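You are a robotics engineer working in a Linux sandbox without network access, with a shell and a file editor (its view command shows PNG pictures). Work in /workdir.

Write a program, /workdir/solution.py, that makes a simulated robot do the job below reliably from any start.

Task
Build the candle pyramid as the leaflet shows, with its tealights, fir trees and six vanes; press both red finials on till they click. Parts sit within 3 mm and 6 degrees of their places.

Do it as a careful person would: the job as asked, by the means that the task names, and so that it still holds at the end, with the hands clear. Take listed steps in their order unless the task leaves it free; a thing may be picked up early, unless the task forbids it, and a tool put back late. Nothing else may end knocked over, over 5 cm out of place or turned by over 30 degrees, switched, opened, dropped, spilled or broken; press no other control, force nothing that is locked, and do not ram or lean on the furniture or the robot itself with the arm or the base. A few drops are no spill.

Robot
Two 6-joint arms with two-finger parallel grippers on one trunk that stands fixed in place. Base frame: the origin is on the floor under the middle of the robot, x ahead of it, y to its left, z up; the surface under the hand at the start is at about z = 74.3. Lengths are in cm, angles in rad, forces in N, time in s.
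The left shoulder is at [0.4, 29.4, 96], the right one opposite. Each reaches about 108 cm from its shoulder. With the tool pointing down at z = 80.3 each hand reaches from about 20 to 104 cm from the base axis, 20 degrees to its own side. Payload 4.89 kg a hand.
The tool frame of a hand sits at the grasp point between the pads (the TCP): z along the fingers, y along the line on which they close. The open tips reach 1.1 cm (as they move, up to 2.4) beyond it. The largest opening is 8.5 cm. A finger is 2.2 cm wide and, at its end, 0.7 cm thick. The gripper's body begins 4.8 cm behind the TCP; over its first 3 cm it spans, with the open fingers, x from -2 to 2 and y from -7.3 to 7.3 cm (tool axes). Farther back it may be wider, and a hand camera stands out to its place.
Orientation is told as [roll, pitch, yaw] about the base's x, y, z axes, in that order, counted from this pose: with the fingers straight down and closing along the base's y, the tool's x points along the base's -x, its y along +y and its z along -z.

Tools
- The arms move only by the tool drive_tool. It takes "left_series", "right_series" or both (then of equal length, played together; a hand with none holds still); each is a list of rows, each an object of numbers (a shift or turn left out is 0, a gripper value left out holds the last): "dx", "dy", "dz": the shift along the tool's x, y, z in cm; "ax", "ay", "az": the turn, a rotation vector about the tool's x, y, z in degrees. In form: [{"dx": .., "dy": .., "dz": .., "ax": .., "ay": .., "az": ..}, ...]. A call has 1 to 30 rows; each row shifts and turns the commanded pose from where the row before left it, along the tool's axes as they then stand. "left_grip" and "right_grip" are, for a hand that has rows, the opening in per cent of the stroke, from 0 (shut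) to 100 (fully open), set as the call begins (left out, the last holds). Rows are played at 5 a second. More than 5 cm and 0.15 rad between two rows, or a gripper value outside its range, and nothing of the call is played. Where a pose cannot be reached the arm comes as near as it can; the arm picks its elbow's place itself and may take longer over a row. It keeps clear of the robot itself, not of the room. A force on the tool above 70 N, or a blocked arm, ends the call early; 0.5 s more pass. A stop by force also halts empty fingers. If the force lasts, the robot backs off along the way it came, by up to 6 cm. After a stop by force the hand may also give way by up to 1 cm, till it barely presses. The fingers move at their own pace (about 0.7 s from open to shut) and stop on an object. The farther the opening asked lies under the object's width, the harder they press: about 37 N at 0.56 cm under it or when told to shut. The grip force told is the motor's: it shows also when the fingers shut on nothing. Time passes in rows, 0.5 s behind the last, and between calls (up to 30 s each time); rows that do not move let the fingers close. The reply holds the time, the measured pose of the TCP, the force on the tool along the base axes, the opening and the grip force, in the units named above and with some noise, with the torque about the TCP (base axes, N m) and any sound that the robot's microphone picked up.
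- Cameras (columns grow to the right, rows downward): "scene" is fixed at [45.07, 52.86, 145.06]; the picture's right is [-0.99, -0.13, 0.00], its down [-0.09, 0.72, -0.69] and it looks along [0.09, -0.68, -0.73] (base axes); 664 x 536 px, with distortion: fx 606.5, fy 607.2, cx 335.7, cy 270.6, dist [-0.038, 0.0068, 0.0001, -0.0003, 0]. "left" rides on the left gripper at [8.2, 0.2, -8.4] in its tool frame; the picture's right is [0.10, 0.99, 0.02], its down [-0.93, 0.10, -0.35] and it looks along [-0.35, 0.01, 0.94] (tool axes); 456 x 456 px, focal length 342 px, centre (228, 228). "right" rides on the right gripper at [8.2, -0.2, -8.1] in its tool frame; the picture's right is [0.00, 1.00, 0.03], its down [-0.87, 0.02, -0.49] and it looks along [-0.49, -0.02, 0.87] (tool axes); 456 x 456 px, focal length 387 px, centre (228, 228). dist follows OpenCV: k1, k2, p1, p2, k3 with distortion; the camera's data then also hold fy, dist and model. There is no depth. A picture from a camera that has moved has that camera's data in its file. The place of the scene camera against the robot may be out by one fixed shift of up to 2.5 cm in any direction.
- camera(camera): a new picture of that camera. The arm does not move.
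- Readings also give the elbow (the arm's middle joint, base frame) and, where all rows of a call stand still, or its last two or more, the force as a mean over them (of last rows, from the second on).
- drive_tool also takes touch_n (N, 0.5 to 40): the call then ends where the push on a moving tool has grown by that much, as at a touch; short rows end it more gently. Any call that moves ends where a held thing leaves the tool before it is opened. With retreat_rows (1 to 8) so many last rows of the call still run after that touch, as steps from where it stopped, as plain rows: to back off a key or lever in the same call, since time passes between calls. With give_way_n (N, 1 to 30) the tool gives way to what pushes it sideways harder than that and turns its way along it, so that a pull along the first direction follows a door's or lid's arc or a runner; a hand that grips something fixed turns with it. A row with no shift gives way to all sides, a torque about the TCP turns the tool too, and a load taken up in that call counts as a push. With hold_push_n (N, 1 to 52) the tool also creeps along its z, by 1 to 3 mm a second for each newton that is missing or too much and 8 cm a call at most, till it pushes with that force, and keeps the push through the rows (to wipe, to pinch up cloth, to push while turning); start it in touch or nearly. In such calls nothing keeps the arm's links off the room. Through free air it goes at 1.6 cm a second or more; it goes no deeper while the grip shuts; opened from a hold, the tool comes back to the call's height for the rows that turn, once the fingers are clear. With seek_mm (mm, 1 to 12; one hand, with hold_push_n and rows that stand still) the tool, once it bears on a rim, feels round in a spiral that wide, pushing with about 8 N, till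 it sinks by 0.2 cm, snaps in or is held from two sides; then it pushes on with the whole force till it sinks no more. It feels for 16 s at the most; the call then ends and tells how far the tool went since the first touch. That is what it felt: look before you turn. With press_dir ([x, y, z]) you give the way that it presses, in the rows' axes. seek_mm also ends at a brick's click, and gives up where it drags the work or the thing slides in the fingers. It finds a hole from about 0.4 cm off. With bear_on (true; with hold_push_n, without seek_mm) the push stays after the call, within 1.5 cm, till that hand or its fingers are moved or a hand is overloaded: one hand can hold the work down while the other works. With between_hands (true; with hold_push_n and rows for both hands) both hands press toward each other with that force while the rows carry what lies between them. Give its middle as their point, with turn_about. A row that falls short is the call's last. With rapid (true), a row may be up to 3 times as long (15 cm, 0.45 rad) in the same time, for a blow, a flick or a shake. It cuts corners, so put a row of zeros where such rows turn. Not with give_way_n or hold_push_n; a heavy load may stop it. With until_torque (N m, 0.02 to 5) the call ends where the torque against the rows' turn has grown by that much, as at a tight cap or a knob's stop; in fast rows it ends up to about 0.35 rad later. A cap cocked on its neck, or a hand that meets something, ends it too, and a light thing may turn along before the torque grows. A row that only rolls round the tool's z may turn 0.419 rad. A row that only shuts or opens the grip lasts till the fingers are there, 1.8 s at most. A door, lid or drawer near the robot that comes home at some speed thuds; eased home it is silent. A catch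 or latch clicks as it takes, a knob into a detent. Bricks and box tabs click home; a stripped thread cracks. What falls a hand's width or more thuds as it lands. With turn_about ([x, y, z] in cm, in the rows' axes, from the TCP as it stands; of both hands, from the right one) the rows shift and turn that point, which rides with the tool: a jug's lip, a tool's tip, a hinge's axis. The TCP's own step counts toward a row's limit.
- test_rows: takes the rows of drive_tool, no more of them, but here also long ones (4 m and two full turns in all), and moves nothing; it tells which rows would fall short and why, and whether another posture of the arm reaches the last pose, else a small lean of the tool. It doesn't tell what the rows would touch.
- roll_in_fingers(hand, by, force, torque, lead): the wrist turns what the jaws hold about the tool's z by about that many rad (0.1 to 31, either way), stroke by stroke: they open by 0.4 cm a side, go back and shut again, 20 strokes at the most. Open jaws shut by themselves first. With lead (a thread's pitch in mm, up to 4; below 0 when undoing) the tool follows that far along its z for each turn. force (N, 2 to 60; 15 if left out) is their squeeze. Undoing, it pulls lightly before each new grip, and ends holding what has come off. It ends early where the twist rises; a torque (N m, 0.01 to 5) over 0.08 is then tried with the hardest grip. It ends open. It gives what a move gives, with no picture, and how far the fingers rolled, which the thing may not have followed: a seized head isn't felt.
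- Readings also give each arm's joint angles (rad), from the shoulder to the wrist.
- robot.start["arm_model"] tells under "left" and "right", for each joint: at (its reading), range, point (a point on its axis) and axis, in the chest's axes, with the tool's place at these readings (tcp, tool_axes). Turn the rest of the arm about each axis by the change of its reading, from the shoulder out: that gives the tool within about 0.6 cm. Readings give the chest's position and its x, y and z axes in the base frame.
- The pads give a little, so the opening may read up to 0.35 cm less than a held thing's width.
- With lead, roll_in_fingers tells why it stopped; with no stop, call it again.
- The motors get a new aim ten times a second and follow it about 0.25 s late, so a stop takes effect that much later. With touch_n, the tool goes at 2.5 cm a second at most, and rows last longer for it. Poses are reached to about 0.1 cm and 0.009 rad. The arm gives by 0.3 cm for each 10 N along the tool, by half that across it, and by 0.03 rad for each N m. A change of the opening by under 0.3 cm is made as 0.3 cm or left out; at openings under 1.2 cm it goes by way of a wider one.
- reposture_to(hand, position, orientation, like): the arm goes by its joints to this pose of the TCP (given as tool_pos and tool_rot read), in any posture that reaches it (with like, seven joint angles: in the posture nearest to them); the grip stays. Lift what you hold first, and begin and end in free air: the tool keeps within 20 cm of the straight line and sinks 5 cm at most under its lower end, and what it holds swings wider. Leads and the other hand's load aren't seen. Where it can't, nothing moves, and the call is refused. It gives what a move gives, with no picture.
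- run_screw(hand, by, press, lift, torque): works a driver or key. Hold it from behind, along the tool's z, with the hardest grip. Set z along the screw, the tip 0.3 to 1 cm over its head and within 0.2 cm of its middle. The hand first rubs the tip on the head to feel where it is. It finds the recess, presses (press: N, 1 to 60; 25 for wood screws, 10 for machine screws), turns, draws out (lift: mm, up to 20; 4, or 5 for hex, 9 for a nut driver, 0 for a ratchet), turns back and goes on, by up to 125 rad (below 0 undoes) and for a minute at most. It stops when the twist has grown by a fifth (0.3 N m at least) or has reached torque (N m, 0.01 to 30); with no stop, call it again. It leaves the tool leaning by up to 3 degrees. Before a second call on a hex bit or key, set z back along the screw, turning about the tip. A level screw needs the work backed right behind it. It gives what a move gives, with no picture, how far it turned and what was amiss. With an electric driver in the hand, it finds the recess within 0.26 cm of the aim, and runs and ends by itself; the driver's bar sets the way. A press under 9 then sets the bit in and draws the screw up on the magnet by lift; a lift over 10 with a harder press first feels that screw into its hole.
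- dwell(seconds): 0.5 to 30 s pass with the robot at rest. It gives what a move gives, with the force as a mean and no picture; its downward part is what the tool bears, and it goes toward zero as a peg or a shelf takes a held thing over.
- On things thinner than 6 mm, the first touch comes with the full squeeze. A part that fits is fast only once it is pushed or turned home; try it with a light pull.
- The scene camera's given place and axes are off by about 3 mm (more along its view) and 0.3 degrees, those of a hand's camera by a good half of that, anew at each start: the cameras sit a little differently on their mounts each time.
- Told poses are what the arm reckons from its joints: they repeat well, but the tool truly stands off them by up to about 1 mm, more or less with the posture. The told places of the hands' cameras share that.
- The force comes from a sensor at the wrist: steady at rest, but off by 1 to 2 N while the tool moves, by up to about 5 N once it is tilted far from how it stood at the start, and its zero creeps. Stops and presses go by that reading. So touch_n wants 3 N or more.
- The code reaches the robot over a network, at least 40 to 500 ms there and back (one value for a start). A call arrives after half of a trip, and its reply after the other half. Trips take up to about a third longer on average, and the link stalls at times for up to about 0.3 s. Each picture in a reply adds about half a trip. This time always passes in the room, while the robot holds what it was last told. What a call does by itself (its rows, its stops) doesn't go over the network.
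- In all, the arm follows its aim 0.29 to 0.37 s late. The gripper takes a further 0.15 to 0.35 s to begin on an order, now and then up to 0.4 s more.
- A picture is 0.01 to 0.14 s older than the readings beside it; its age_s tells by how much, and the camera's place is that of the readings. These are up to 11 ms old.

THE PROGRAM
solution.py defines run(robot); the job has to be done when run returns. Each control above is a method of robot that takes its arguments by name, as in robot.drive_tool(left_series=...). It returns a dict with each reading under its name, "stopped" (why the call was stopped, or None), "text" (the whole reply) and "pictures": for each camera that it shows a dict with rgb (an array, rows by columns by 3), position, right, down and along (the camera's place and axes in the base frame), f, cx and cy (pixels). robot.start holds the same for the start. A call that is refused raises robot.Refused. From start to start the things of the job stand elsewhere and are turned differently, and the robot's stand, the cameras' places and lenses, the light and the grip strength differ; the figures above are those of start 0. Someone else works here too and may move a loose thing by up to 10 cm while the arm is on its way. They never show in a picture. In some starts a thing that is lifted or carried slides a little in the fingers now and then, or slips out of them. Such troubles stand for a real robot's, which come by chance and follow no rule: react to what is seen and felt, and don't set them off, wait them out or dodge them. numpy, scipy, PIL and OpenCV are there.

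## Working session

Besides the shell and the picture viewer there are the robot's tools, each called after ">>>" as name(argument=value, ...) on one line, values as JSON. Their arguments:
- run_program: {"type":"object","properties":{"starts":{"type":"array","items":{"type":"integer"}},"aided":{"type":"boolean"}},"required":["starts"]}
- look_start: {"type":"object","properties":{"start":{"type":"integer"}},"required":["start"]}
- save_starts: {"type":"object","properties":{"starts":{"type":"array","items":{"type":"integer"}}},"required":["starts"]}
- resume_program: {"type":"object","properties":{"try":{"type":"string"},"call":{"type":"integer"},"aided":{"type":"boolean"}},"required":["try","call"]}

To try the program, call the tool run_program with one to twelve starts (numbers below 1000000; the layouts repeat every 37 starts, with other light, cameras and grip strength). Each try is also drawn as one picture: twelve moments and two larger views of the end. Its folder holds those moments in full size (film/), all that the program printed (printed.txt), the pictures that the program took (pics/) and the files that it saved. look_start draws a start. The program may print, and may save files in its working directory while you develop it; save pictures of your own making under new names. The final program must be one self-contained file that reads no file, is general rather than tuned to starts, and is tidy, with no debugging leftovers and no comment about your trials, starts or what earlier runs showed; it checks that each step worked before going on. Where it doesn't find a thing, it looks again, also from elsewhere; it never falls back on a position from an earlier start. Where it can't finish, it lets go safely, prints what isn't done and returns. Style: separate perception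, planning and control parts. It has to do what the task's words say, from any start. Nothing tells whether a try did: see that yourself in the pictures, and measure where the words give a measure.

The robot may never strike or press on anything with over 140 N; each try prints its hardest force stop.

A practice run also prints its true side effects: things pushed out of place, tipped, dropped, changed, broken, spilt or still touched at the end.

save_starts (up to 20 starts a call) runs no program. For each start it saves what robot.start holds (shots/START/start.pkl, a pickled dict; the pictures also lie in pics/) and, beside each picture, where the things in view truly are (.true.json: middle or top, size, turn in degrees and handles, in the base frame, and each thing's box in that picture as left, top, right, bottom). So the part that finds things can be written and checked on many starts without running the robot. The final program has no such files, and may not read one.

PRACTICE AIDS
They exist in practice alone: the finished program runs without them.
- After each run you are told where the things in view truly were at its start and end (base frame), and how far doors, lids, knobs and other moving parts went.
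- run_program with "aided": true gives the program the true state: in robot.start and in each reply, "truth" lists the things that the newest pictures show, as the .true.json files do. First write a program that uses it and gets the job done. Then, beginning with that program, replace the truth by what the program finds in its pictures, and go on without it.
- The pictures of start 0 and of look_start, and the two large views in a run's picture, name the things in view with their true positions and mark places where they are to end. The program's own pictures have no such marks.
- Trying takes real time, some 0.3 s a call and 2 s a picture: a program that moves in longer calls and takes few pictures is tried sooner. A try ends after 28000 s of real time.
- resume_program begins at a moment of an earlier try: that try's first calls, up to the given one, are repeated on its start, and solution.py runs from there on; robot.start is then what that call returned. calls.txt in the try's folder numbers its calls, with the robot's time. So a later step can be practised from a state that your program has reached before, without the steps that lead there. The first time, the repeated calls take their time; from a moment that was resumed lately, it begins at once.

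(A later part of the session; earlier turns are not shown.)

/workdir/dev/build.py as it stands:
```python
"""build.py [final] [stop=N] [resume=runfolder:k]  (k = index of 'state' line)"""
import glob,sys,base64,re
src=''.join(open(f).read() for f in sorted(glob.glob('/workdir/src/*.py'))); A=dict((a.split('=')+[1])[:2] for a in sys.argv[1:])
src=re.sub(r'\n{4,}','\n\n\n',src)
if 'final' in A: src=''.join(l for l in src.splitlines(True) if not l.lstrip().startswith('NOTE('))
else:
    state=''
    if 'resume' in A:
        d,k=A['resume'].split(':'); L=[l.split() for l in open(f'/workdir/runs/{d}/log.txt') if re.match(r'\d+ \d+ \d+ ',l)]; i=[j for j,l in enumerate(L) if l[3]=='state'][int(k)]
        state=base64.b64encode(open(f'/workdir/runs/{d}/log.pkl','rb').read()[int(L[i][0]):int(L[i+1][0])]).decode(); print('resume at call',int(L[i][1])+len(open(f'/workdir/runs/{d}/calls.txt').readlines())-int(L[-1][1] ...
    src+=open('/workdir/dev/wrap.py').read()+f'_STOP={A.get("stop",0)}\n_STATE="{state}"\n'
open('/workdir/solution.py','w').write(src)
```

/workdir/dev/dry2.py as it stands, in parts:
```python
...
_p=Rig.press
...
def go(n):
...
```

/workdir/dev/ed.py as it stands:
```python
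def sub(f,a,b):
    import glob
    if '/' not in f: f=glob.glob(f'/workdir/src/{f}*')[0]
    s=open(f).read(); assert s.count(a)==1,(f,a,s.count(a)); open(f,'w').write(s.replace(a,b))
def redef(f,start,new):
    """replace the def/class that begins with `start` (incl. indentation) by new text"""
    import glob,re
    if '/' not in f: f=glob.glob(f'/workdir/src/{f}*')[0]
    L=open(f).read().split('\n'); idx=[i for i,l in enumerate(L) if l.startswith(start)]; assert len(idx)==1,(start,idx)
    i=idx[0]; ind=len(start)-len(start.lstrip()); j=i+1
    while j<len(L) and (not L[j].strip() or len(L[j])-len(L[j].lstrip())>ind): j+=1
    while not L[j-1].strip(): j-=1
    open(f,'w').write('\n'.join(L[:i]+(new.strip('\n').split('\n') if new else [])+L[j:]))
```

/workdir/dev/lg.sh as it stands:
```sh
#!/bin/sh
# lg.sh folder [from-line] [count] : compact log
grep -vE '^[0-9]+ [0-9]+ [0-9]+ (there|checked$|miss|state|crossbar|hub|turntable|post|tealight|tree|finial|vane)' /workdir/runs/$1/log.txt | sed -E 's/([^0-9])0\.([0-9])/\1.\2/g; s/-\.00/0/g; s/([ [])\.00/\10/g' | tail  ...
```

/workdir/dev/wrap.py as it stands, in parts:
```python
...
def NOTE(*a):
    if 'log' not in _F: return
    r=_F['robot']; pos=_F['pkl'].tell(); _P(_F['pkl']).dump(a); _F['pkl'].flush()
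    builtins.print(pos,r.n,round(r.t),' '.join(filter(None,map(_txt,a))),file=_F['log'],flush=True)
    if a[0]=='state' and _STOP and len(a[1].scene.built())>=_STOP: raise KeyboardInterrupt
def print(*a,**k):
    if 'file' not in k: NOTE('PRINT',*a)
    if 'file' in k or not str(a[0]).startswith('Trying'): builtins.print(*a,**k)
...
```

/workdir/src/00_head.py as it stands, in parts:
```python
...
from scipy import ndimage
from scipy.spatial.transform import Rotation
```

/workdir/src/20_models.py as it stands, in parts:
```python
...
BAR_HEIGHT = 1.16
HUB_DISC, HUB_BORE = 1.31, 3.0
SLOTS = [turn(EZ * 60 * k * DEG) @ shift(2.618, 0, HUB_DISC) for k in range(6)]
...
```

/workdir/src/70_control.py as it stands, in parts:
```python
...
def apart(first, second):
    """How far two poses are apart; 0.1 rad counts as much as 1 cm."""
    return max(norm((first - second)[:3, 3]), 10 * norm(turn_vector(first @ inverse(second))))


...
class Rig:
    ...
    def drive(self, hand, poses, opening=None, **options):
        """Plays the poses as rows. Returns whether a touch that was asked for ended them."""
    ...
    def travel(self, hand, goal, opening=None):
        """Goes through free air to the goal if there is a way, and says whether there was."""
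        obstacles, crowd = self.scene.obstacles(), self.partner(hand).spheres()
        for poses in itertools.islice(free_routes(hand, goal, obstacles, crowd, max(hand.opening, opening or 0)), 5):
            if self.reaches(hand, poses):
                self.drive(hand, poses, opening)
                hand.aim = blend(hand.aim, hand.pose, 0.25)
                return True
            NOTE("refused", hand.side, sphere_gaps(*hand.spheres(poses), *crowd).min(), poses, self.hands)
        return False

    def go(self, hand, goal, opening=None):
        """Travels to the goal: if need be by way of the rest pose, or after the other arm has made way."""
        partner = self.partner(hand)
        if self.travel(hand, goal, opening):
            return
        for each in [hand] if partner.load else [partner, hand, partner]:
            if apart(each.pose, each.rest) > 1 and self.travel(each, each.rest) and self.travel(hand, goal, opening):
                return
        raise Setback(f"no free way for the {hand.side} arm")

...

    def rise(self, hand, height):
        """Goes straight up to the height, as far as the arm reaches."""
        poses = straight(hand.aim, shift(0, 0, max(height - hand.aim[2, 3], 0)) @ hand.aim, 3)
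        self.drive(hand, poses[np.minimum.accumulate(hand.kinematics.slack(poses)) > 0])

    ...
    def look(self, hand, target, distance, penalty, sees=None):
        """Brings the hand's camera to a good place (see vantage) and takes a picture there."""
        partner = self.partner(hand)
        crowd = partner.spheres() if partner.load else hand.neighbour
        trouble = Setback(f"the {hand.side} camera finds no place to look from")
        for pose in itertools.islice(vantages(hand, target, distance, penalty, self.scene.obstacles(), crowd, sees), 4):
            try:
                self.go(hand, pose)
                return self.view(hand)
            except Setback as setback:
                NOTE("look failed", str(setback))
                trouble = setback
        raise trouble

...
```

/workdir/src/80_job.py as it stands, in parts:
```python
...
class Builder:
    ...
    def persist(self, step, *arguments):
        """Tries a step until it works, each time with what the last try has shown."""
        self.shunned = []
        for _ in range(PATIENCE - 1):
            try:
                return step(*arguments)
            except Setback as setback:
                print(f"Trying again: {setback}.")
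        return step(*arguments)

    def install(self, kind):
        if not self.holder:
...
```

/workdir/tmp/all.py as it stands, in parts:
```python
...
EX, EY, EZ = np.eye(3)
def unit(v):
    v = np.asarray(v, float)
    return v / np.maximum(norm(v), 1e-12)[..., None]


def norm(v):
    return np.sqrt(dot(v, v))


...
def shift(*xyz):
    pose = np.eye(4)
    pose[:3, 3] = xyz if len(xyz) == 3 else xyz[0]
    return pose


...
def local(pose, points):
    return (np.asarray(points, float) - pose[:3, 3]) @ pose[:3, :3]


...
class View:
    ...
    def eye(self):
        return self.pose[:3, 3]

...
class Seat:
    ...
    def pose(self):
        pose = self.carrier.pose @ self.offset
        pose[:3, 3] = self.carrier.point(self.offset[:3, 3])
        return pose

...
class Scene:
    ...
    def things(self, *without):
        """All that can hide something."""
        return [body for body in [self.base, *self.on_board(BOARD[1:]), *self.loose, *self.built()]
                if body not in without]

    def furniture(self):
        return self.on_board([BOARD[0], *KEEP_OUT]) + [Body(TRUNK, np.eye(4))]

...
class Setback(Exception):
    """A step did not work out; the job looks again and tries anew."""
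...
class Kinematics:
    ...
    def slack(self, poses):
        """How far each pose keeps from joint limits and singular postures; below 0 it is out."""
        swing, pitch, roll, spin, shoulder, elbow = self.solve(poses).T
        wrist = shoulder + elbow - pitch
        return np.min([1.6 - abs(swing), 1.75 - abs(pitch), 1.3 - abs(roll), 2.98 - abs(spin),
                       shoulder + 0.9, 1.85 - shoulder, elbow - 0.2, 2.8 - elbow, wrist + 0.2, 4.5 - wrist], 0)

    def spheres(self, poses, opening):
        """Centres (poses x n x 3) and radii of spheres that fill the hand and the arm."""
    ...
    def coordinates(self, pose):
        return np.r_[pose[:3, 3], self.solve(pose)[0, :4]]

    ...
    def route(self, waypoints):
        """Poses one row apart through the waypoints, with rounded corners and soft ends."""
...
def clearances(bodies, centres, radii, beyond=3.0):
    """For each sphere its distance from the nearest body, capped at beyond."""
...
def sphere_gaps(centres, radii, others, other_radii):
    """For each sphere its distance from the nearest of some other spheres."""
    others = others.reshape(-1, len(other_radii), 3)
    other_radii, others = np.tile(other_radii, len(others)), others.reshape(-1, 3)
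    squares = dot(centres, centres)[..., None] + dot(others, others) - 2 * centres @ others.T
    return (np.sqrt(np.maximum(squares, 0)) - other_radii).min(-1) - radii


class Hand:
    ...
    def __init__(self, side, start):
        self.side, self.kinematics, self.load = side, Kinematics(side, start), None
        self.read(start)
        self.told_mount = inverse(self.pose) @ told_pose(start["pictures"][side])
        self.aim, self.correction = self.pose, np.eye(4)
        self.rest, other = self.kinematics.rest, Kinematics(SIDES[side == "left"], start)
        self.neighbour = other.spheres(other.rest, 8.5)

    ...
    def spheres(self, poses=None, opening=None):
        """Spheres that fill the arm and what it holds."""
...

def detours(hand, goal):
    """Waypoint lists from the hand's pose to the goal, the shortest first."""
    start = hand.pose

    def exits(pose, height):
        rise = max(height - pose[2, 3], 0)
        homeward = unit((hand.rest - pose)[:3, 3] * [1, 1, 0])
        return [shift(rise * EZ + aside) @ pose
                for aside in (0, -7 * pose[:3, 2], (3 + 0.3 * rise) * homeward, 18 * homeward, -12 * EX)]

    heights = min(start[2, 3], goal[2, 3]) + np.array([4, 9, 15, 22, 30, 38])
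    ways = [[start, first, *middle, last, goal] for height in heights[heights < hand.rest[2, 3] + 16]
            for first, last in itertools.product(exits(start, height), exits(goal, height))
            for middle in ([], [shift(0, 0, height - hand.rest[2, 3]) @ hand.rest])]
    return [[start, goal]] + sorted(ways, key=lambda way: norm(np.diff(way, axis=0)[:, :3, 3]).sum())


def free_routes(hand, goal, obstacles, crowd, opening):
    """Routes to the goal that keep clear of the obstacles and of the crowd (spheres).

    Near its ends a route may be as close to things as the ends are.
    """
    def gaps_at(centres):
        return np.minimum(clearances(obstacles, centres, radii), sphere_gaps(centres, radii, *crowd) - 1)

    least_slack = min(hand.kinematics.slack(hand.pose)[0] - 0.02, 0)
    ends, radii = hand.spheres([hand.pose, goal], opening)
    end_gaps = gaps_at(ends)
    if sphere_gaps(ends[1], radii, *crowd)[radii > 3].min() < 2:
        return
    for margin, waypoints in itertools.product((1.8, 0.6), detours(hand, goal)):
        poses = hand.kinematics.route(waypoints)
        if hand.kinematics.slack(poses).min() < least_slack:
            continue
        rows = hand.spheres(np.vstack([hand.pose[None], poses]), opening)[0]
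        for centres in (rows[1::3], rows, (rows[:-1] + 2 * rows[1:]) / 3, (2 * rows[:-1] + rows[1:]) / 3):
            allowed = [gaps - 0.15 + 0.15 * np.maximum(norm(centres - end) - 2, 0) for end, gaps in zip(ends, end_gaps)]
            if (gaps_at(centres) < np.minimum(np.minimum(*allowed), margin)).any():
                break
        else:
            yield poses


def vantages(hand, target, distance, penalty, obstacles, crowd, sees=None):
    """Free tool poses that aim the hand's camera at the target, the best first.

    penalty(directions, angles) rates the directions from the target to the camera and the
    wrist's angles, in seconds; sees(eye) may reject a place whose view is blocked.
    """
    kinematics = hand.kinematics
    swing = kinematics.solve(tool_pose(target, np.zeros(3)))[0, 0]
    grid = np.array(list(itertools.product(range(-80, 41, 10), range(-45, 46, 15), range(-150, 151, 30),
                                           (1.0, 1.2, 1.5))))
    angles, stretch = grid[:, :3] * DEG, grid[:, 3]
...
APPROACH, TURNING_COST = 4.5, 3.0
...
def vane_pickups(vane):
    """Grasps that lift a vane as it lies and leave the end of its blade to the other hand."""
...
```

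```bash
cd /workdir && sed -i 's/HUB_DISC, HUB_BORE = 1.31, 3.0/HUB_DISC, HUB_BORE = 1.31, 2.3/' src/20_models.py; cat dev/dry2.py dev/fake.py dev/dbg_route.py; cat src/50_kinematics.py
```

```text
"""dry run of the job with perception stubbed: dry2.py starts..."""
import D,sys,time,pickle,traceback
from D import *
from fake import Fake
class F(Fake):
    def drive_tool(s,**k):
        r=Fake.drive_tool(s,**k)
        for d in SIDES:
            if d+'_grip' in k and s.width is not None and s.w[d]<s.width: s.w[d]=r[d+'_gripper_width']=s.width
            r[d+'_grip_force']=20
        return r
D.is_gone=lambda *a:False
D.best_fit=lambda g,*a,**k:(g[0],.5)
D.fit_together=lambda b,*a:[(x,.5) for x in b]
D.spin_of=lambda *a:0.
_c=Builder.close_on
def co(s,hand,tool,grasp,*a):
    s.rig.robot.width=grasp.width
    try: _c(s,hand,tool,grasp,*a)
    finally: s.rig.robot.width=None
Builder.close_on=co
_p=Rig.press
def pr(s,*a,**k): s.clicks+=1; return _p(s,*a,**k)
Rig.press=pr
def go(n):
    r=F(D,pickle.load(open(f'/workdir/shots/{n%37}/start.pkl','rb'))); r.width=None; B=Builder(r); P,s=pickle.load(open(f'/workdir/tmp/cal{n}.pkl','rb'))[:2]
    def survey():
        B.rig.scene=Scene(Body(BASE,P,s)); B.scene.loose=[Body(SHAPES[k],p,s) for k,p in pickle.load(open(f'/workdir/tmp/found{n}.pkl','rb'))]
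        for h in B.rig.hands: h.pose=h.aim=r.P[h.side]=h.rest
    def collect(views,area): B.scene.loose+=B._lost; B._lost=[]
    _s=B.search
    def search(): B._lost=list(B.scene.lost); _s()
    B.survey=survey; B.collect=collect; B.search=search; t=time.time(); NOTES.clear(); msgs=[]; D.print=lambda m:msgs.append(f'[{len(B.scene.built())}]'+m[14:])
    try: B.build()
    except Setback as e: msgs.append('STOP '+str(e))
    print(n,'built',len(B.scene.built()),'sim',round(r.t),'cpu',round(time.time()-t),'turns',sum(a[0]=='turning' for a in NOTES),{m:msgs.count(m) for m in msgs},flush=True)
    return B
if __name__=='__main__':
    for n in map(int,sys.argv[1:]): go(n)
"""kinematic stand-in robot for dry runs"""
import pickle,numpy as np
class Fake:
    class Refused(Exception): pass
    def __init__(s,S,start):
        s.S=S; s.start=start; s.t=0; s.P={d:S.tool_pose(start[d+'_tool_pos'],start[d+'_tool_rot']) for d in S.SIDES}; s.w={d:8.5 for d in S.SIDES}
        s.M={d:S.inverse(s.P[d])@S.told_pose(start['pictures'][d]) for d in S.SIDES}
    def drive_tool(s,**k):
        S=s.S; r={'stopped':None,'text':''}
        for d in S.SIDES:
            for row in k.get(d+'_series',[]):
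                t=[row.get(a,0) for a in ('dx','dy','dz')]; a=np.radians([row.get(a,0) for a in ('ax','ay','az')])
                assert np.linalg.norm(t)<=5 and np.linalg.norm(a)<=.15,(t,a)
                s.P[d]=s.P[d]@S.shift(t)@S.turn(a); s.t+=.2
            if d+'_grip' in k: s.w[d]=k[d+'_grip']*.085
            r.update({d+'_tool_pos':s.P[d][:3,3],d+'_tool_rot':S.Rotation.from_matrix(s.P[d][:3,:3]@S.TOOL_DOWN).as_euler('xyz'),d+'_gripper_width':s.w[d],d+'_contact_force':[0,0,0]})
        s.t+=.7; r['time_s']=s.t; return r
    def test_rows(s,**k): return {'text':''}
    def camera(s,camera):
        p=dict(s.start['pictures'][camera])
        if camera in s.P: C=s.P[camera]@s.M[camera]; p.update(position=C[:3,3],right=C[:3,0],down=C[:3,1],along=C[:3,2])
        return {'pictures':{camera:p}}
import dry2,D,inspect
from dry2 import *
_g=Rig.go; cnt=[0]
def g(s,hand,goal,opening=None):
    try: return _g(s,hand,goal,opening)
    except Setback as e:
        p=s.partner(hand); ob=s.scene.obstacles()
        print([f.function for f in inspect.stack()[1:4]],len(s.scene.built()),hand.side,'load',bool(hand.load),bool(p.load),'alone',next(free_routes(hand,goal,ob,(np.zeros((1,1,3)),np.ones(1)),hand.opening),None) is not None,'empty',next(free_routes(hand,goal,[],(np.zeros((1,1,3)),np.ones(1)),hand.opening),None) is not None)
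        for P,h in ((hand.pose,hand),(goal,hand),(p.pose,p)): print('   ',P[:3,3].round(),(h.kinematics.solve(P)[0]/DEG).round(),h.kinematics.slack(P).round(2))
        print('    gaps',sphere_gaps(*hand.spheres(goal),*p.spheres()).min().round(1),sphere_gaps(*hand.spheres(),*p.spheres()).min().round(1))
        cnt[0]+=1
        if cnt[0]>=1: raise KeyboardInterrupt
        raise
Rig.go=g
for n in map(int,sys.argv[1:]):
    cnt[0]=0
    try: dry2.go(n)
    except KeyboardInterrupt: pass

# ============================================================================ planning

TOOL_DOWN = np.diag([-1.0, 1.0, -1.0])
SIDES = ("left", "right")


class Setback(Exception):
    """A step did not work out; the job looks again and tries anew."""




def tool_pose(position, angles):
    pose = shift(position)
    pose[:3, :3] = Rotation.from_euler("xyz", angles).as_matrix() @ TOOL_DOWN
    return pose


def carried(poses, points):
    """Points of a tool frame (n x 3), for each of many poses."""
    return points @ poses[:, :3, :3].transpose(0, 2, 1) + poses[:, None, :3, 3]


class Kinematics:
    """Closed-form joint angles of one arm, elbow up. The right arm mirrors the left one."""

    def __init__(self, side, start):
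        model = start["arm_model"][side]
        points, axes = np.array(model["point"]), np.array(model["axis"])
        self.mirror = np.array([1.0, 1.0 if side == "left" else -1.0, 1.0])
        self.root = np.array(start["chest position"]) + points[0]
        self.upper = norm(cross(points[3] - points[1], axes[1]))
        self.fore = norm(cross(points[4] - points[3], axes[1]))
        self.aside = abs(dot(points[5] - points[0], axes[1]))
        self.neck = abs(dot(points[6] - points[5], axes[5]))
        self.tool = abs(dot(model["tcp"] - points[5], axes[6]))
        self.rest = tool_pose(self.root + self.mirror * [33, 10, 15], np.zeros(3))

    def solve(self, poses):
        """Per pose: swing, pitch, roll and spin of the tool, shoulder and elbow angle."""
        poses = np.reshape(poses, (-1, 4, 4))
        axes = poses[:, :3, :3] * self.mirror * self.mirror[:, None] @ TOOL_DOWN
        wrist = (poses[:, :3, 3] - self.root) * self.mirror + self.tool * axes[:, :, 2]
        spread = np.maximum(norm(wrist[:, :2]), self.aside + 0.1)
        swing = np.arctan2(wrist[:, 1], wrist[:, 0]) + np.arcsin(self.aside / spread)
        ahead, across = heading(swing), heading(swing + np.pi / 2)
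        pitch = np.arctan2(dot(ahead, axes[:, :, 2]), axes[:, 2, 2])
        roll = -np.arcsin(np.clip(dot(across, axes[:, :, 2]), -1, 1))
        spin = np.arctan2(dot(across, axes[:, :, 0]), dot(across, axes[:, :, 1]))
        out, up = dot(wrist, ahead) - self.neck * np.cos(pitch), wrist[:, 2] + self.neck * np.sin(pitch)
        cosine = (out ** 2 + up ** 2 - self.upper ** 2 - self.fore ** 2) / (2 * self.upper * self.fore)
        elbow = np.arccos(np.clip(cosine, -1, 1))
        shoulder = np.arctan2(out, up) - np.arctan2(self.fore * np.sin(elbow),
                                                    self.upper + self.fore * np.cos(elbow))
        return np.stack([swing, pitch, roll, spin, shoulder, elbow], 1)

    def slack(self, poses):
        """How far each pose keeps from joint limits and singular postures; below 0 it is out."""
        swing, pitch, roll, spin, shoulder, elbow = self.solve(poses).T
        wrist = shoulder + elbow - pitch
        return np.min([1.6 - abs(swing), 1.75 - abs(pitch), 1.3 - abs(roll), 2.98 - abs(spin),
                       shoulder + 0.9, 1.85 - shoulder, elbow - 0.2, 2.8 - elbow, wrist + 0.2, 4.5 - wrist], 0)

    def spheres(self, poses, opening):
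        """Centres (poses x n x 3) and radii of spheres that fill the hand and the arm."""
        poses = np.reshape(poses, (-1, 4, 4))
        swing, pitch, _, _, shoulder, elbow = self.solve(poses).T[..., None]
        ahead, across = heading(swing[:, 0]), heading(swing[:, 0] + np.pi / 2)
        bend = self.upper * (np.sin(shoulder) * ahead + np.cos(shoulder) * EZ)
        fore = self.fore * (np.sin(shoulder + elbow) * ahead + np.cos(shoulder + elbow) * EZ)
        neck = np.cos(pitch) * ahead - np.sin(pitch) * EZ
        links = [(bend + fore - self.aside * across + k * neck, 5.0) for k in (-3, 3)]
        links += [(bend + fore + k * across, 5.0) for k in (-6, 2)]
        links += [(bend + k * fore - 0.7 * across, 5.0) for k in (0.85, 0.68, 0.51, 0.34, 0.17)]
        links += [(bend - 2 * across, 7.0)] + [(k * bend - 14.5 * across, 7.5) for k in (1, 0.75, 0.5, 0.25, 0)]
        arm = np.stack([centre for centre, _ in links], 1) * self.mirror + self.root
        hand = hand_spheres(round(opening, 1))
        return np.hstack([carried(poses, hand[:, :3]), arm]), np.r_[hand[:, 3], [r for _, r in links]]

    def coordinates(self, pose):
        return np.r_[pose[:3, 3], self.solve(pose)[0, :4]]

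    def poses(self, coordinates):
        swing = Rotation.from_euler("z", coordinates[:, 3:4])
        axes = (swing * Rotation.from_euler("YXZ", coordinates[:, 4:])).as_matrix() @ TOOL_DOWN
        poses = np.tile(np.eye(4), (len(coordinates), 1, 1))
        poses[:, :3, :3] = axes * self.mirror * self.mirror[:, None]
        poses[:, :3, 3] = coordinates[:, :3]
        return poses

    def travel(self, pose, goals):
        """Roughly the seconds that it takes from a pose to each goal."""
        goals = np.reshape(goals, (-1, 4, 4))
        swing, pitch, roll, spin = (self.solve(goals) - self.solve(pose)).T[:4]
        turning = np.sqrt((swing + spin) ** 2 + pitch ** 2 + roll ** 2)
        return np.maximum(turning / 0.7, norm(goals[:, :3, 3] - pose[:3, 3]) / 23)

    def route(self, waypoints):
        """Poses one row apart through the waypoints, with rounded corners and soft ends."""
        knots = [self.coordinates(pose) for pose in waypoints]
        fine = np.vstack([np.linspace(a, b, 12) for a, b in zip(knots, knots[1:])])
        poses = self.poses(fine)
        turns = norm(turn_vector(poses[:-1, :3, :3].transpose(0, 2, 1) @ poses[1:, :3, :3]))
        clock = np.r_[0, np.cumsum(np.maximum(norm(np.diff(fine[:, :3], axis=0)) / 4.7, turns / 0.14) + 1e-9)]
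        ticks = np.linspace(-1, clock[-1] + 1, int(np.ceil(clock[-1])) + 3)[1:, None] + np.linspace(-1, 1, 7)
        return self.poses(np.stack([np.interp(ticks, clock, column).mean(1) for column in fine.T], 1))


def clearances(bodies, centres, radii, beyond=3.0):
    """For each sphere its distance from the nearest body, capped at beyond."""
    points = centres.reshape(-1, 3)
    radii = np.broadcast_to(radii, centres.shape[:-1]).ravel()
    gaps = np.full(len(points), beyond)
    for body in bodies:
        low, high = body.shape.bounds
        inside = local(body.pose, points) / body.scale
        near = body.scale * np.maximum(low - inside, inside - high).max(1) - radii < gaps
        if near.any():
            gaps[near] = np.minimum(gaps[near], body.scale * body.shape.distance(inside[near]) - radii[near])
    return gaps.reshape(centres.shape[:-1])


def sphere_gaps(centres, radii, others, other_radii):
    """For each sphere its distance from the nearest of some other spheres."""
    others = others.reshape(-1, len(other_radii), 3)
    other_radii, others = np.tile(other_radii, len(others)), others.reshape(-1, 3)
    squares = dot(centres, centres)[..., None] + dot(others, others) - 2 * centres @ others.T
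    return (np.sqrt(np.maximum(squares, 0)) - other_radii).min(-1) - radii
```

```bash
cd /workdir && ls runs/016_start3/film | tail -4; python - <<'E'
import cv2,glob
im=cv2.imread('/workdir/runs/016_start3/film.png'); cv2.imwrite('/workdir/v/a.png',im[600:,60:1170])
E
```

```text
08_362s.png
09_456s.png
10_632s.png
11_740s.png
```

View /workdir/v/a.png

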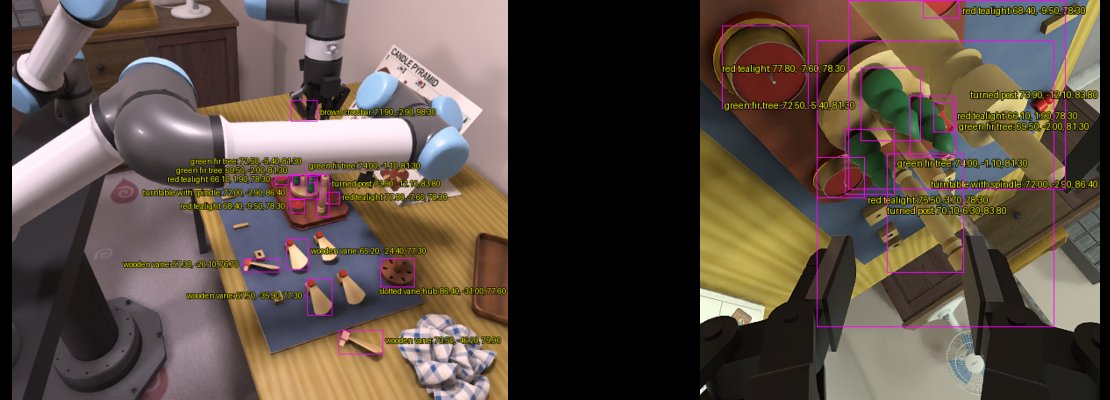

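```bash
cd /workdir/dev && cat ../src/00_head.py && cat > e.py <<'E'
from ed import *
redef('55','def detours(','''def stepping_stones(hand, goal):
    """Poses by which a route may go: its two ends, the way that the hand came, and others round them."""
    kinematics, ends = hand.kinematics, [hand.pose, goal]
    exits = [shift(rise * EZ + aside) @ pose for pose in ends for rise in (0, 4, 10, 18, 28)
             for aside in (0, -7 * pose[:3, 2], 16 * unit((hand.rest - pose)[:3, 3] * [1, 1, 0]))][1:]
    anchors = np.array([kinematics.coordinates(pose) for pose in (*ends, hand.rest)])
    chance = np.random.default_rng(len(hand.trail))
    shares = chance.dirichlet([0.4, 0.4, 0.25], (2, 90))
    scattered = np.c_[shares[0] @ anchors[:, :4], shares.mean(0) @ anchors[:, 4:]]
    scattered += chance.normal((0, 0, 7, 0, 0, 0, 0), (8, 8, 7, 0, 0.2, 0.2, 0.3), scattered.shape)
    return np.array([*ends, hand.rest, *exits, *hand.trail[-60::3], *kinematics.poses(scattered)])


def open_ways(lengths, is_open):
    """Ways from node 0 to node 1 of a graph, the shortest first; legs are tested only when needed."""
    for _ in range(900):
        previous = dijkstra(lengths, indices=1, return_predecessors=True)[1]
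        way = [0]
        while previous[way[-1]] >= 0:
            way.append(previous[way[-1]])
        if way[-1] != 1:
            return
        legs = list(zip(way, way[1:]))
        shut = [leg for leg in legs if not is_open(*leg)]
        if not shut:
            yield way
        for first, second in shut or [legs[len(legs) // 2]]:
            lengths[first, second] = lengths[second, first] = np.inf
''')
redef('55','def free_routes(','''def free_routes(hand, goal, obstacles, crowd, opening):
    """Routes to the goal that keep clear of the obstacles and of the crowd (spheres).

    Near its ends a route may be as close to things as the ends are.
    """
    def gaps_at(centres):
        return np.minimum(clearances(obstacles, centres, radii), sphere_gaps(centres, radii, *crowd) - 1)

    def roomy(centres, margin):
        allowed = [gaps - 0.15 + 0.15 * np.maximum(norm(centres - end) - 2, 0) for end, gaps in zip(ends, end_gaps)]
        return (gaps_at(centres) >= np.minimum(np.minimum(*allowed), margin)).all(1)

    def is_free(start, poses, margin):
        if kinematics.slack(poses).min() < least_slack:
            return False
        rows = hand.spheres([start, *poses], opening)[0]
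        return all(roomy(centres, margin).all()
                   for centres in (rows[1::3], rows, (rows[:-1] + 2 * rows[1:]) / 3, (2 * rows[:-1] + rows[1:]) / 3))

    kinematics = hand.kinematics
    least_slack = min(kinematics.slack(hand.pose)[0] - 0.02, 0)
    ends, radii = hand.spheres([hand.pose, goal], opening)
    end_gaps = gaps_at(ends)
    if sphere_gaps(ends[1], radii, *crowd)[radii > 3].min() < 2:
        return
    for margin in (1.8, 0.6):
        stones = stepping_stones(hand, goal)
        usable = (kinematics.slack(stones) > 0.03) & roomy(hand.spheres(stones, opening)[0], margin + 0.6)
        stones = stones[usable | (np.arange(len(stones)) < 2)]
        is_open = lru_cache(maxsize=None)(lambda i, j: is_free(stones[i], kinematics.route(stones[[i, j]]), margin))
        for way in open_ways(np.array([0.3 + kinematics.travel(stone, stones) for stone in stones]), is_open):
            poses = kinematics.route(stones[way])
            if not is_free(hand.pose, poses, 0.7 * margin):
                poses = np.vstack([kinematics.route(stones[list(leg)]) for leg in zip(way, way[1:])])
            yield poses
''')
sub('55',"self.aim, self.correction = self.pose, np.eye(4)","self.aim, self.correction, self.trail = self.pose, np.eye(4), []")
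sub('70','''                self.drive(hand, poses, opening)
                hand.aim = blend''','''                hand.trail = [*hand.trail[-60:], *poses]
                self.drive(hand, poses, opening)
                hand.aim = blend''')
sub('00','from scipy.spatial.transform','from scipy.sparse.csgraph import dijkstra\nfrom scipy.spatial.transform')
sub('dev/../dry2.py'.replace('dev/../','./'),'s.clicks+=1; return _p(s,*a,**k)','s.snaps+=1')
E
python e.py; cat > par.sh <<'E'
#!/bin/sh
# par.sh script args... : runs two at a time
s=$1; shift; cd /workdir/dev; echo "$@" | tr ' ' '\n' | OMP_NUM_THREADS=1 xargs -P2 -n1 python $s 2>&1
E
chmod +x par.sh; ./par.sh dry2.py 3 30 0 8 | cut -c1-300
```

```text
"""Builds the candle pyramid: tealights, turntable, trees, posts, crossbar, finials, hub, vanes.

Sections: geometry, part models, perception, planning, control, and the job itself.
Lengths are in cm, angles in rad, poses are 4 x 4 matrices in the robot's base frame.
"""
import itertools
from dataclasses import dataclass, field
from functools import cached_property, lru_cache

import cv2
import numpy as np
from scipy import ndimage
from scipy.spatial.transform import Rotation

3 built 20 sim 924 cpu 89 turns 3 {}
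30 built 16 sim 651 cpu 194 turns 0 {'[16]no free way for the left arm.': 4, 'STOP no free way for the left arm': 1}
0 built 19 sim 849 cpu 106 turns 1 {'[18]no free way for the left arm.': 1, '[19]no way to take up a vane.': 4, 'STOP no way to take up a vane': 1}
8 built 19 sim 816 cpu 77 turns 1 {'[19]no way to take up a vane.': 4, 'STOP no way to take up a vane': 1}
```

```bash
cd /workdir/dev && ./par.sh dbg_route.py 30 0 | cut -c1-200; cat > t2.py <<'E'
import dry2
from dry2 import *
for n in map(int,sys.argv[1:]):
    B=dry2.go(n); sc=B.scene
    for part in sc.loose:
        print(n,part.kind,local(sc.base.pose,part.pose[:3,3]),part.pose[:3,3],'up in part',part.pose[2,:3])
        for hand in B.rig.hands:
            G=[g for g in vane_pickups(part) if (part.pose@g.tool)[2,2]<-.5]; rows=[]
            for g in G:
                t=part.pose@g.tool; k=hand.kinematics; st=np.array([t,t@shift(0,0,-1.5),t@shift(0,0,-APPROACH),shift(0,0,4)@t]); c,r=k.spheres(st,g.opening)
                rows.append((g.width,k.slack(st).min(),clearances(sc.things(part),c,r,1.).min(),clearances(sc.furniture(),c,r,1.).min(),sphere_gaps(c[:1,r>3],r[r>3],*hand.neighbour).min()))
            rows=np.array(rows); ok=np.c_[rows[:,1]>.06,rows[:,2]>.03,rows[:,3]>.03,rows[:,4]>6]; print(' ',hand.side,len(rows),ok.sum(0)); print(rows[np.argsort(-np.minimum(rows[:,2],rows[:,3])-5*ok[:,0])[:3]].round(2))
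E
./par.sh t2.py 0 8 | cut -c1-200
```

```text
['look', 'look_round', 'hand_over'] 16 left load False True alone True empty True
    [ 68. -15. 105.] [-22.  18. -42. 125.  59.  20.] [0.16]
    [ 27.   4. 115.] [-41. -80.  -4. 119. -17. 152.] [0.15]
    [ 35.  -6. 110.] [-22.  83. -21.  70.  33.  70.] [0.31]
    gaps 4.1 2.1
['hand_over', 'install', 'persist'] 18 left load False True alone True empty True
    [ 43. -25. 102.] [ -36.  -10.  -52. -117.   31.   86.] [0.4]
    [ 55. -11. 115.] [-20.  30. -55.  -6.  33.  56.] [0.35]
    [ 45. -19. 112.] [ -3. -12. -18. 152. -18. 114.] [0.33]
    gaps 2.6 -2.7
8 built 19 sim 816 cpu 80 turns 1 {'[19]no way to take up a vane.': 4, 'STOP no way to take up a vane': 1}
8 vane [ 31.427 -26.73   -2.238] [ 38.744 -35.736  74.074] up in part [ 0.104 -0.939  0.327]
  left 32 [14 26  0 22]
[[ 0.24  0.64  0.61 -0.03 16.3 ]
 [ 0.24  0.64  0.61 -0.03 16.3 ]
 [ 3.06  0.59  1.   -0.18  5.53]]
  right 32 [24 24  0 32]
[[ 0.24  0.44  1.   -0.   37.86]
 [ 0.24  0.44  1.   -0.   37.86]
 [ 0.24  0.36  1.   -0.02 41.35]]
0 built 19 sim 849 cpu 107 turns 1 {'[18]no free way for the left arm.': 1, '[19]no way to take up a vane.': 4, 'STOP no way to take up a vane': 1}
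0 vane [ 18.352 -14.259  -0.973] [ 40.994 -33.328  76.193] up in part [-0.1   -0.76   0.642]
  left 34 [18 10 20 24]
[[ 0.24  0.37  1.    0.18 -7.52]
 [ 0.24  0.26  1.    0.14 -4.83]
 [ 0.24  0.39  1.    0.14 -4.83]]
  right 34 [24  8 18 34]
[[ 1.12  0.79 -0.51  0.54 39.73]
 [ 1.12  0.79 -0.51  0.54 39.73]
 [ 1.12  0.76 -0.72  0.46 36.74]]
```

```bash
cd /workdir/dev && cat > e.py <<'E'
from ed import *
sub('55',"    if sphere_gaps(ends[1], radii, *crowd)[radii > 3].min() < 2:","    if sphere_gaps(ends[1], radii, *crowd).min() < 1.5:")
sub('70','''    def rise(self''','''    def untangle(self):
        """Brings both arms to rest, in whichever order they can get there."""
        for hand in 2 * sorted(self.hands, key=lambda each: not each.load):
            if apart(hand.pose, hand.rest) > 1:
                self.travel(hand, hand.rest)

    def rise(self''')
sub('70','''        raise Setback(f"no free way for the {hand.side} arm")''','''        raise NoWay(f"no free way for the {hand.side} arm")''')
sub('70','''        trouble = Setback(f"the {hand.side} camera''','''        trouble = NoWay(f"the {hand.side} camera''')
sub('70','''            except Setback as setback:
                NOTE("look failed"''','''            except NoWay as setback:
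                NOTE("look failed"''')
sub('50','''    """A step did not work out; the job looks again and tries anew."""
''','''    """A step did not work out; the job looks again and tries anew."""


class NoWay(Setback):
    """An arm can't get to where it is needed."""
''')
sub('80','''                print(f"Trying again: {setback}.")
''','''                print(f"Trying again: {setback}.")
                if isinstance(setback, NoWay):
                    self.rig.untangle()
''')
E
python e.py; ./par.sh dry2.py 30 0 | cut -c1-300; cd ..; python dev/build.py
```

```text
0 built 19 sim 835 cpu 84 turns 1 {'[19]no way to take up a vane.': 4, 'STOP no way to take up a vane': 1}
30 built 18 sim 772 cpu 110 turns 0 {'[16]no free way for the left arm.': 1, '[18]no way to take up a vane.': 4, 'STOP no way to take up a vane': 1}
```

>>> run_program(starts=[2,3])

```text
start 2: the program ran to its end; ended at 1243 s after 876 calls; force stops 0; side effects: the hand isn't clear of py vane0; picture: runs/017_start2/film.png
truly, at the start (base frame, cm): red tealight middle [47.9, 14.7, 75.4], turned -58.0 degrees; red tealight middle [45.4, -6.0, 75.4], turned 154.0 degrees; red tealight middle [43.8, -12.7, 75.4], turned 23.0 degrees; red tealight middle [33.9, -5.1, 75.0], turned 2.0 degrees; turntable with spindle middle [64.3, 8.8, 84.8], turned -93.0 degrees; green fir tree middle [44.1, 0.8, 77.7], turned 68.0 degrees; green fir tree middle [57.5, 11.6, 77.7], turned -108.0 degrees; green fir tree middle [66.7, 30.4, 76.8], turned -116.0 degrees; turned post middle [64.8, 17.5, 82.4], turned -52.0 degrees; turned post middle [65.0, 23.2, 82.4], turned -93.0 degrees; brown crossbar middle [38.1, -12.0, 75.9], turned 77.0 degrees; slotted vane hub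 middle [63.2, -31.7, 76.6], turned -93.0 degrees; wooden vane middle [39.8, -31.6, 75.6], turned -151.0 degrees; wooden vane middle [34.3, -39.2, 75.0], turned -45.0 degrees; wooden vane middle [47.1, -31.3, 76.3], turned -93.0 degrees; wooden vane middle [46.2, -43.6, 75.6], turned 13.0 degrees
truly, at the end (base frame, cm): red tealight middle [64.1, -17.9, 77.3], turned -69.0 degrees; red tealight middle [64.7, -6.1, 77.3], turned 33.0 degrees; red tealight middle [54.3, -17.5, 77.3], turned 27.0 degrees; turntable with spindle middle [59.5, -11.7, 85.6], turned -45.0 degrees; green fir tree middle [62.1, -12.5, 80.4], turned 161.0 degrees; green fir tree middle [58.9, -9.1, 80.4], turned -153.0 degrees; green fir tree middle [57.6, -13.7, 80.4], turned -74.0 degrees; turned post middle [60.0, -2.1, 82.9], turned -86.0 degrees; turned post middle [59.0, -21.4, 82.9], turned -139.0 degrees; brown crossbar middle [59.5, -11.7, 89.0], turned 87.0 degrees; slotted vane hub middle [59.5, -11.7, 95.4], turned 33.0 degrees; wooden vane middle [59.2, -5.7, 95.0], turned 93.0 degrees; wooden vane middle [64.5, -8.5, 95.0], turned 33.0 degrees; wooden vane middle [64.8, -14.4, 95.0], turned -27.0 degrees; wooden vane middle [54.2, -9.0, 95.0], turned 153.0 degrees; wooden vane middle [59.8, -17.7, 95.0], turned -87.0 degrees

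start 3: the program ran to its end; ended at 1337 s after 906 calls; force stops 0; side effects: py vane5 is still touched; picture: runs/017_start3/film.png
truly, at the start (base frame, cm): red tealight middle [56.9, 4.7, 76.5], turned 9.0 degrees; red tealight middle [59.6, -4.7, 76.5], turned 16.0 degrees; red tealight middle [48.9, -15.0, 76.1], turned 87.0 degrees; red tealight middle [61.3, -14.3, 76.5], turned 42.0 degrees; turntable with spindle middle [71.6, 17.7, 85.6], turned -78.0 degrees; green fir tree middle [57.1, 14.4, 78.7], turned -64.0 degrees; green fir tree middle [60.4, 18.2, 78.8], turned -78.0 degrees; green fir tree middle [72.3, 35.0, 78.7], turned 18.0 degrees; turned post middle [69.9, 25.9, 83.3], turned -78.0 degrees; turned post middle [68.8, 31.5, 83.3], turned -78.0 degrees; brown crossbar middle [53.3, -6.2, 77.0], turned 109.0 degrees; slotted vane hub middle [86.4, -31.0, 77.6], turned -140.0 degrees; wooden vane middle [57.3, -26.1, 76.7], turned -27.0 degrees; wooden vane middle [73.5, -46.2, 75.9], turned -39.0 degrees; wooden vane middle [65.2, -24.4, 77.3], turned -78.0 degrees; wooden vane middle [67.5, -35.9, 77.3], turned -78.0 degrees
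truly, at the end (base frame, cm): red tealight middle [68.4, -9.6, 78.3], turned -13.0 degrees; red tealight middle [66.1, 1.9, 78.3], turned 71.0 degrees; red tealight middle [77.8, -7.7, 78.3], turned 89.0 degrees; turntable with spindle middle [72.0, -2.9, 86.4], turned -106.0 degrees; green fir tree middle [69.5, -2.2, 81.3], turned -88.0 degrees; green fir tree middle [73.9, -1.0, 81.3], turned 171.0 degrees; green fir tree middle [72.6, -5.4, 81.3], turned 164.0 degrees; turned post middle [70.1, 6.3, 83.8], turned -116.0 degrees; turned post middle [73.9, -12.1, 83.8], turned -111.0 degrees; brown crossbar middle [72.0, -2.9, 89.8], turned 102.0 degrees; slotted vane hub middle [72.0, -2.9, 95.9], turned -38.0 degrees; wooden vane middle [57.3, -26.1, 76.7], turned -27.0 degrees; wooden vane middle [66.6, -5.0, 95.3], turned -158.0 degrees; wooden vane middle [65.2, -24.4, 77.3], turned -78.0 degrees; wooden vane middle [67.5, -35.9, 77.3], turned -78.0 degrees; wooden vane middle [72.4, -23.0, 77.3], turned -78.0 degrees
Stopped: the vane does not go in.
```

```bash
cd /workdir; dev/lg.sh 017_start2 1 900 | awk '/placed hub/{f=1} f||/PRINT/' | cut -d' ' -f1,3- | head -80
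```

```text
168231 138 PRINT Trying again: a crossbar is no longer where it was.
1206574 798 placed hub .49 [.11 .01 .06] .63
1247665 806 inspected vane .35 2.07 77.61
1255055 806 pickup vane right 2.30 .24 41.24 [59.54 -43.56 77.77]
1265148 815 gripped False .24 .29 66.30 [1.10 1.00 1.40]
1265382 816 refit vane .44 [-.01 .24 -.03] [1.78 -1.37 4.47]
1272013 829 shown .34 .47
1275481 838 refit vane .40 [-.06 .02 -.01] [.92 -.43 -.21]
1284640 844 gripped False .24 .29 65.90 [-4.80 1.70 1.10]
1284874 847 refit vane .45 [-.08 -.23 -.11] [2.08 1.04 -1.17]
1291504 862 refit vane .36 [.17 .08 -.04] [-1.64 1.21 -1.82] hub .48 [-.01 .16 -.03] [-.21 .01 -.03]
1300870 869 felt True 1.61 .22 [-1.30 .20 2.90]
1301102 870 felt False 1.61 .11 [-1.20 -.10 5.00]
1301334 873 refit vane .50 [.03 -.17 -.21] [-1.28 2.37 -6.86] hub .51 [-.07 -.11 .01] [-2.19 -.99 -3.01]
1309156 873 placed vane .50 [.11 -.05 .11] 3.55
1353595 882 inspected vane .46 .49 72.85
1360985 882 pickup vane right 3.24 .24 45.27 [45.59 -44.94 77.43]
1371423 892 gripped False .24 .29 66.20 [.30 2.60 3.00]
1371657 894 refit vane .43 [-.12 .01 -.15] [.69 1.73 -1.90]
1378288 907 shown .25 .34
1381756 913 refit vane .34 [.03 -.02 .09] [1.64 -.91 2.90]
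1390915 919 gripped False .24 .29 65.60 [-4.90 2.70 2.60]
1391149 922 stopped out of reach 1.27 0
1391207 922 PRINT Trying again: the right arm did not arrive (out of reach).
1391290 936 refit vane .47 [.11 -.09 -.07] [.48 -.05 .28] hub .53 [.08 -.01 .02] [-.12 0 .90]
1400475 942 felt False 1.66 0 [-1.60 .70 4.30]
1400707 945 refit vane .49 [.16 .08 .09] [-1.87 1.14 5.04] hub .52 [.01 -.09 .04] [-.53 .97 3.84]
1408529 945 placed vane .49 [.18 -.04 .13] 3.28
1451207 952 inspected vane .54 .35 2.87
1458597 952 pickup vane right 2.70 1.10 2.87 [47.36 -27.48 78.86]
1468861 961 gripped False 1.10 1.15 59.70 [-.70 1.50 .10]
1469095 963 refit vane .58 [-.29 .15 -.11] [.03 -.55 .12]
1475726 974 refit vane .49 [.03 .01 .09] [-.48 .68 -.07] hub .46 [.03 .04 -.07] [.23 .10 .13]
1484729 979 felt False 1.65 .03 [-.90 .70 1.90]
1484961 982 refit vane .41 [.03 .08 .01] [-.19 3.66 3.12] hub .46 [.03 .02 .04] [.31 -.93 2.91]
1492783 982 placed vane .41 [.05 -.01 .03] 3.09
1534177 995 inspected vane .60 .46 2.81
1541567 995 pickup vane right 2.41 1.10 2.81 [54.97 -27.81 78.86]
1551484 1003 gripped False 1.10 1.15 55.20 [-2.10 1.40 0]
1551718 1005 refit vane .60 [-.24 .16 -.08] [.34 -1.37 -.03]
1558349 1018 shown .35 .46
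1561817 1023 refit vane .51 [-.06 -.13 .06] [-3.17 1.17 .32]
1570976 1029 gripped False .24 .29 66.60 [.10 .70 -.30]
1571210 1032 refit vane .55 [-.23 -.14 -.06] [1.82 1.16 -1.58]
1577840 1041 turning hub -15.00 4
1577978 1050 gripped False 1.69 1.68 50.30 [-.40 .60 2.00]
1578212 1054 refit hub .51 [-.04 -.05 -.06] [-.23 1.26 -2.32]
1584842 1069 refit vane .49 [.26 .22 -.04] [-2.00 -1.18 1.31] hub .50 [-.04 .04 .05] [-.33 -.35 4.41]
1593846 1074 felt False 1.59 .03 [.90 .60 2.10]
1594078 1077 refit vane .46 [.06 .26 .04] [1.44 3.28 .83] hub .48 [-.03 -.07 .14] [1.15 -.35 2.18]
1601900 1077 placed vane .46 [.01 .10 0] 5.43
1645690 1081 refused left 1.91  
1679977 1081 refused left 1.91  
1714264 1081 refused left 1.91  
1748679 1081 refused left 1.91  
1783094 1081 refused left 1.91  
1817509 1088 inspected vane .43 .36 45.50
1824897 1088 pickup vane left 8.17 1.10 35.99 [31.72 -34.90 76.91]
1834811 1100 gripped False 1.10 1.15 58.60 [-2.10 -.80 3.30]
1835045 1101 refit vane .43 [-.13 .12 .05] [.73 1.77 -1.80]
1841675 1113 shown .31 .46
1845144 1118 refit vane .50 [-.02 .16 .03] [-2.32 .41 0]
1854305 1124 gripped False .24 .29 65.80 [1.20 1.00 1.20]
1854539 1126 refit vane .43 [-.03 -.07 .16] [-.76 1.07 -1.53]
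1861170 1138 refit vane .40 [.14 .08 -.18] [1.50 -.77 2.31] hub .48 [-.02 .21 -.06] [-.16 -.94 -3.00]
1870173 1144 felt True 1.72 -.04 [1.20 .60 2.90]
1870405 1147 refit vane .55 [.08 -.16 .15] [.35 2.57 -3.29] hub .54 [.01 .04 .07] [1.01 -.45 -2.02]
1878227 1147 placed vane .55 [.08 -.01 .09] 2.66
1919935 1154 inspected vane .53 .27 71.54
1927325 1154 pickup vane right 6.94 .24 34.70 [40.16 -30.30 77.80]
1937224 1164 gripped False .24 .29 66.80 [.10 -1.50 7.00]
1937458 1166 refit vane .69 [-.02 -.17 -.01] [.48 .43 -.89]
1944080 1180 shown .31 .42
1947548 1192 refit vane .36 [-.21 -.06 .04] [-2.21 1.72 .12]
1956707 1198 gripped False .24 .29 66.20 [-1.10 1.00 .10]
1956941 1201 refit vane .46 [-.33 -.13 -.05] [1.53 -.13 .62]
1963562 1206 turning hub 120.00 22
1963700 1215 gripped False 1.69 1.68 54.40 [.10 -.20 .80]
1963934 1223 refit hub .54 [-.08 -.10 -.16] [1.22 -1.83 .40]
1970570 1235 refit vane .45 [.27 .19 -.01] [-.77 -.35 .62] hub .45 [.10 .10 .02] [0 -.10 2.74]
```

```bash
cd /workdir && dev/lg.sh 017_start3 1 900 | awk '/placed hub/{f=1} f||/PRINT/' | cut -d' ' -f1,3- | head -24; python - <<'E'
import cv2,glob,numpy as np
cv2.imwrite('/workdir/v/a.png',np.vstack([cv2.imread(f'/workdir/runs/017_start{n}/film.png')[600:,60:1170] for n in (2,3)]))
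E
```

```text
1211071 863 placed hub .49 [-.06 -.08 .03] .07
1252482 871 inspected vane .42 .20 71.57
1259872 871 pickup vane right 1.85 .23 46.54 [72.00 -46.44 77.73]
1270138 880 gripped False .23 .29 74.30 [0 .50 -.20]
1270372 882 refit vane .41 [.10 -.01 .08] [-.04 2.02 -2.78]
1277003 896 shown .37 .64
1280471 901 refit vane .39 [-.02 .07 -.05] [.41 -.07 -.13]
1289630 907 gripped False .23 .29 74.30 [1.90 2.30 -.70]
1289864 910 refit vane .46 [-.01 -.15 -.11] [2.22 .21 .60]
1296494 928 refit vane .45 [.14 .22 .11] [-2.55 -.66 -.66] hub .53 [.07 .07 -.01] [-.33 0 -.07]
1305679 934 felt False 1.59 -.10 [3.40 -.70 6.50]
1305911 938 refit vane .49 [.09 -.15 -.01] [-.28 5.00 -1.52] hub .51 [.06 -.08 -.05] [-2.14 -1.04 -2.48]
1313733 938 placed vane .49 [.08 .02 .10] 3.04
1359132 946 inspected vane .62 .17 3.14
1366522 946 pickup vane right 1.57 1.07 3.14 [73.91 -30.54 79.90]
1376960 956 gripped False 1.07 1.12 63.30 [-1.20 -.60 -.30]
1377194 958 refit vane .32 [-.15 .03 .15] [2.92 -.02 .63]
1383825 969 refit vane .44 [.13 .07 -.14] [-3.48 -.18 -.65] hub .43 [-.04 .06 .04] [-.27 .06 2.89]
1392828 973 felt True 1.50 1.13 [-1.30 -.30 0]
1393060 975 felt True 1.50 1.12 [-1.10 -.30 .20]
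1393292 984 refit vane .41 [-.03 -.05 -.01] [-.33 -.34 -.15] hub .49 [-.02 -.05 -.04] [.70 -.87 -.10]
1402295 988 felt True 1.60 1.16 [-1.80 -.80 .40]
1402527 989 felt True 1.60 1.14 [-1.70 -.80 .20]
1402759 998 refit vane .41 [0 .01 -.03] [.11 -.06 .02] hub .48 [-.02 0 -.03] [.18 -.20 2.11]
```

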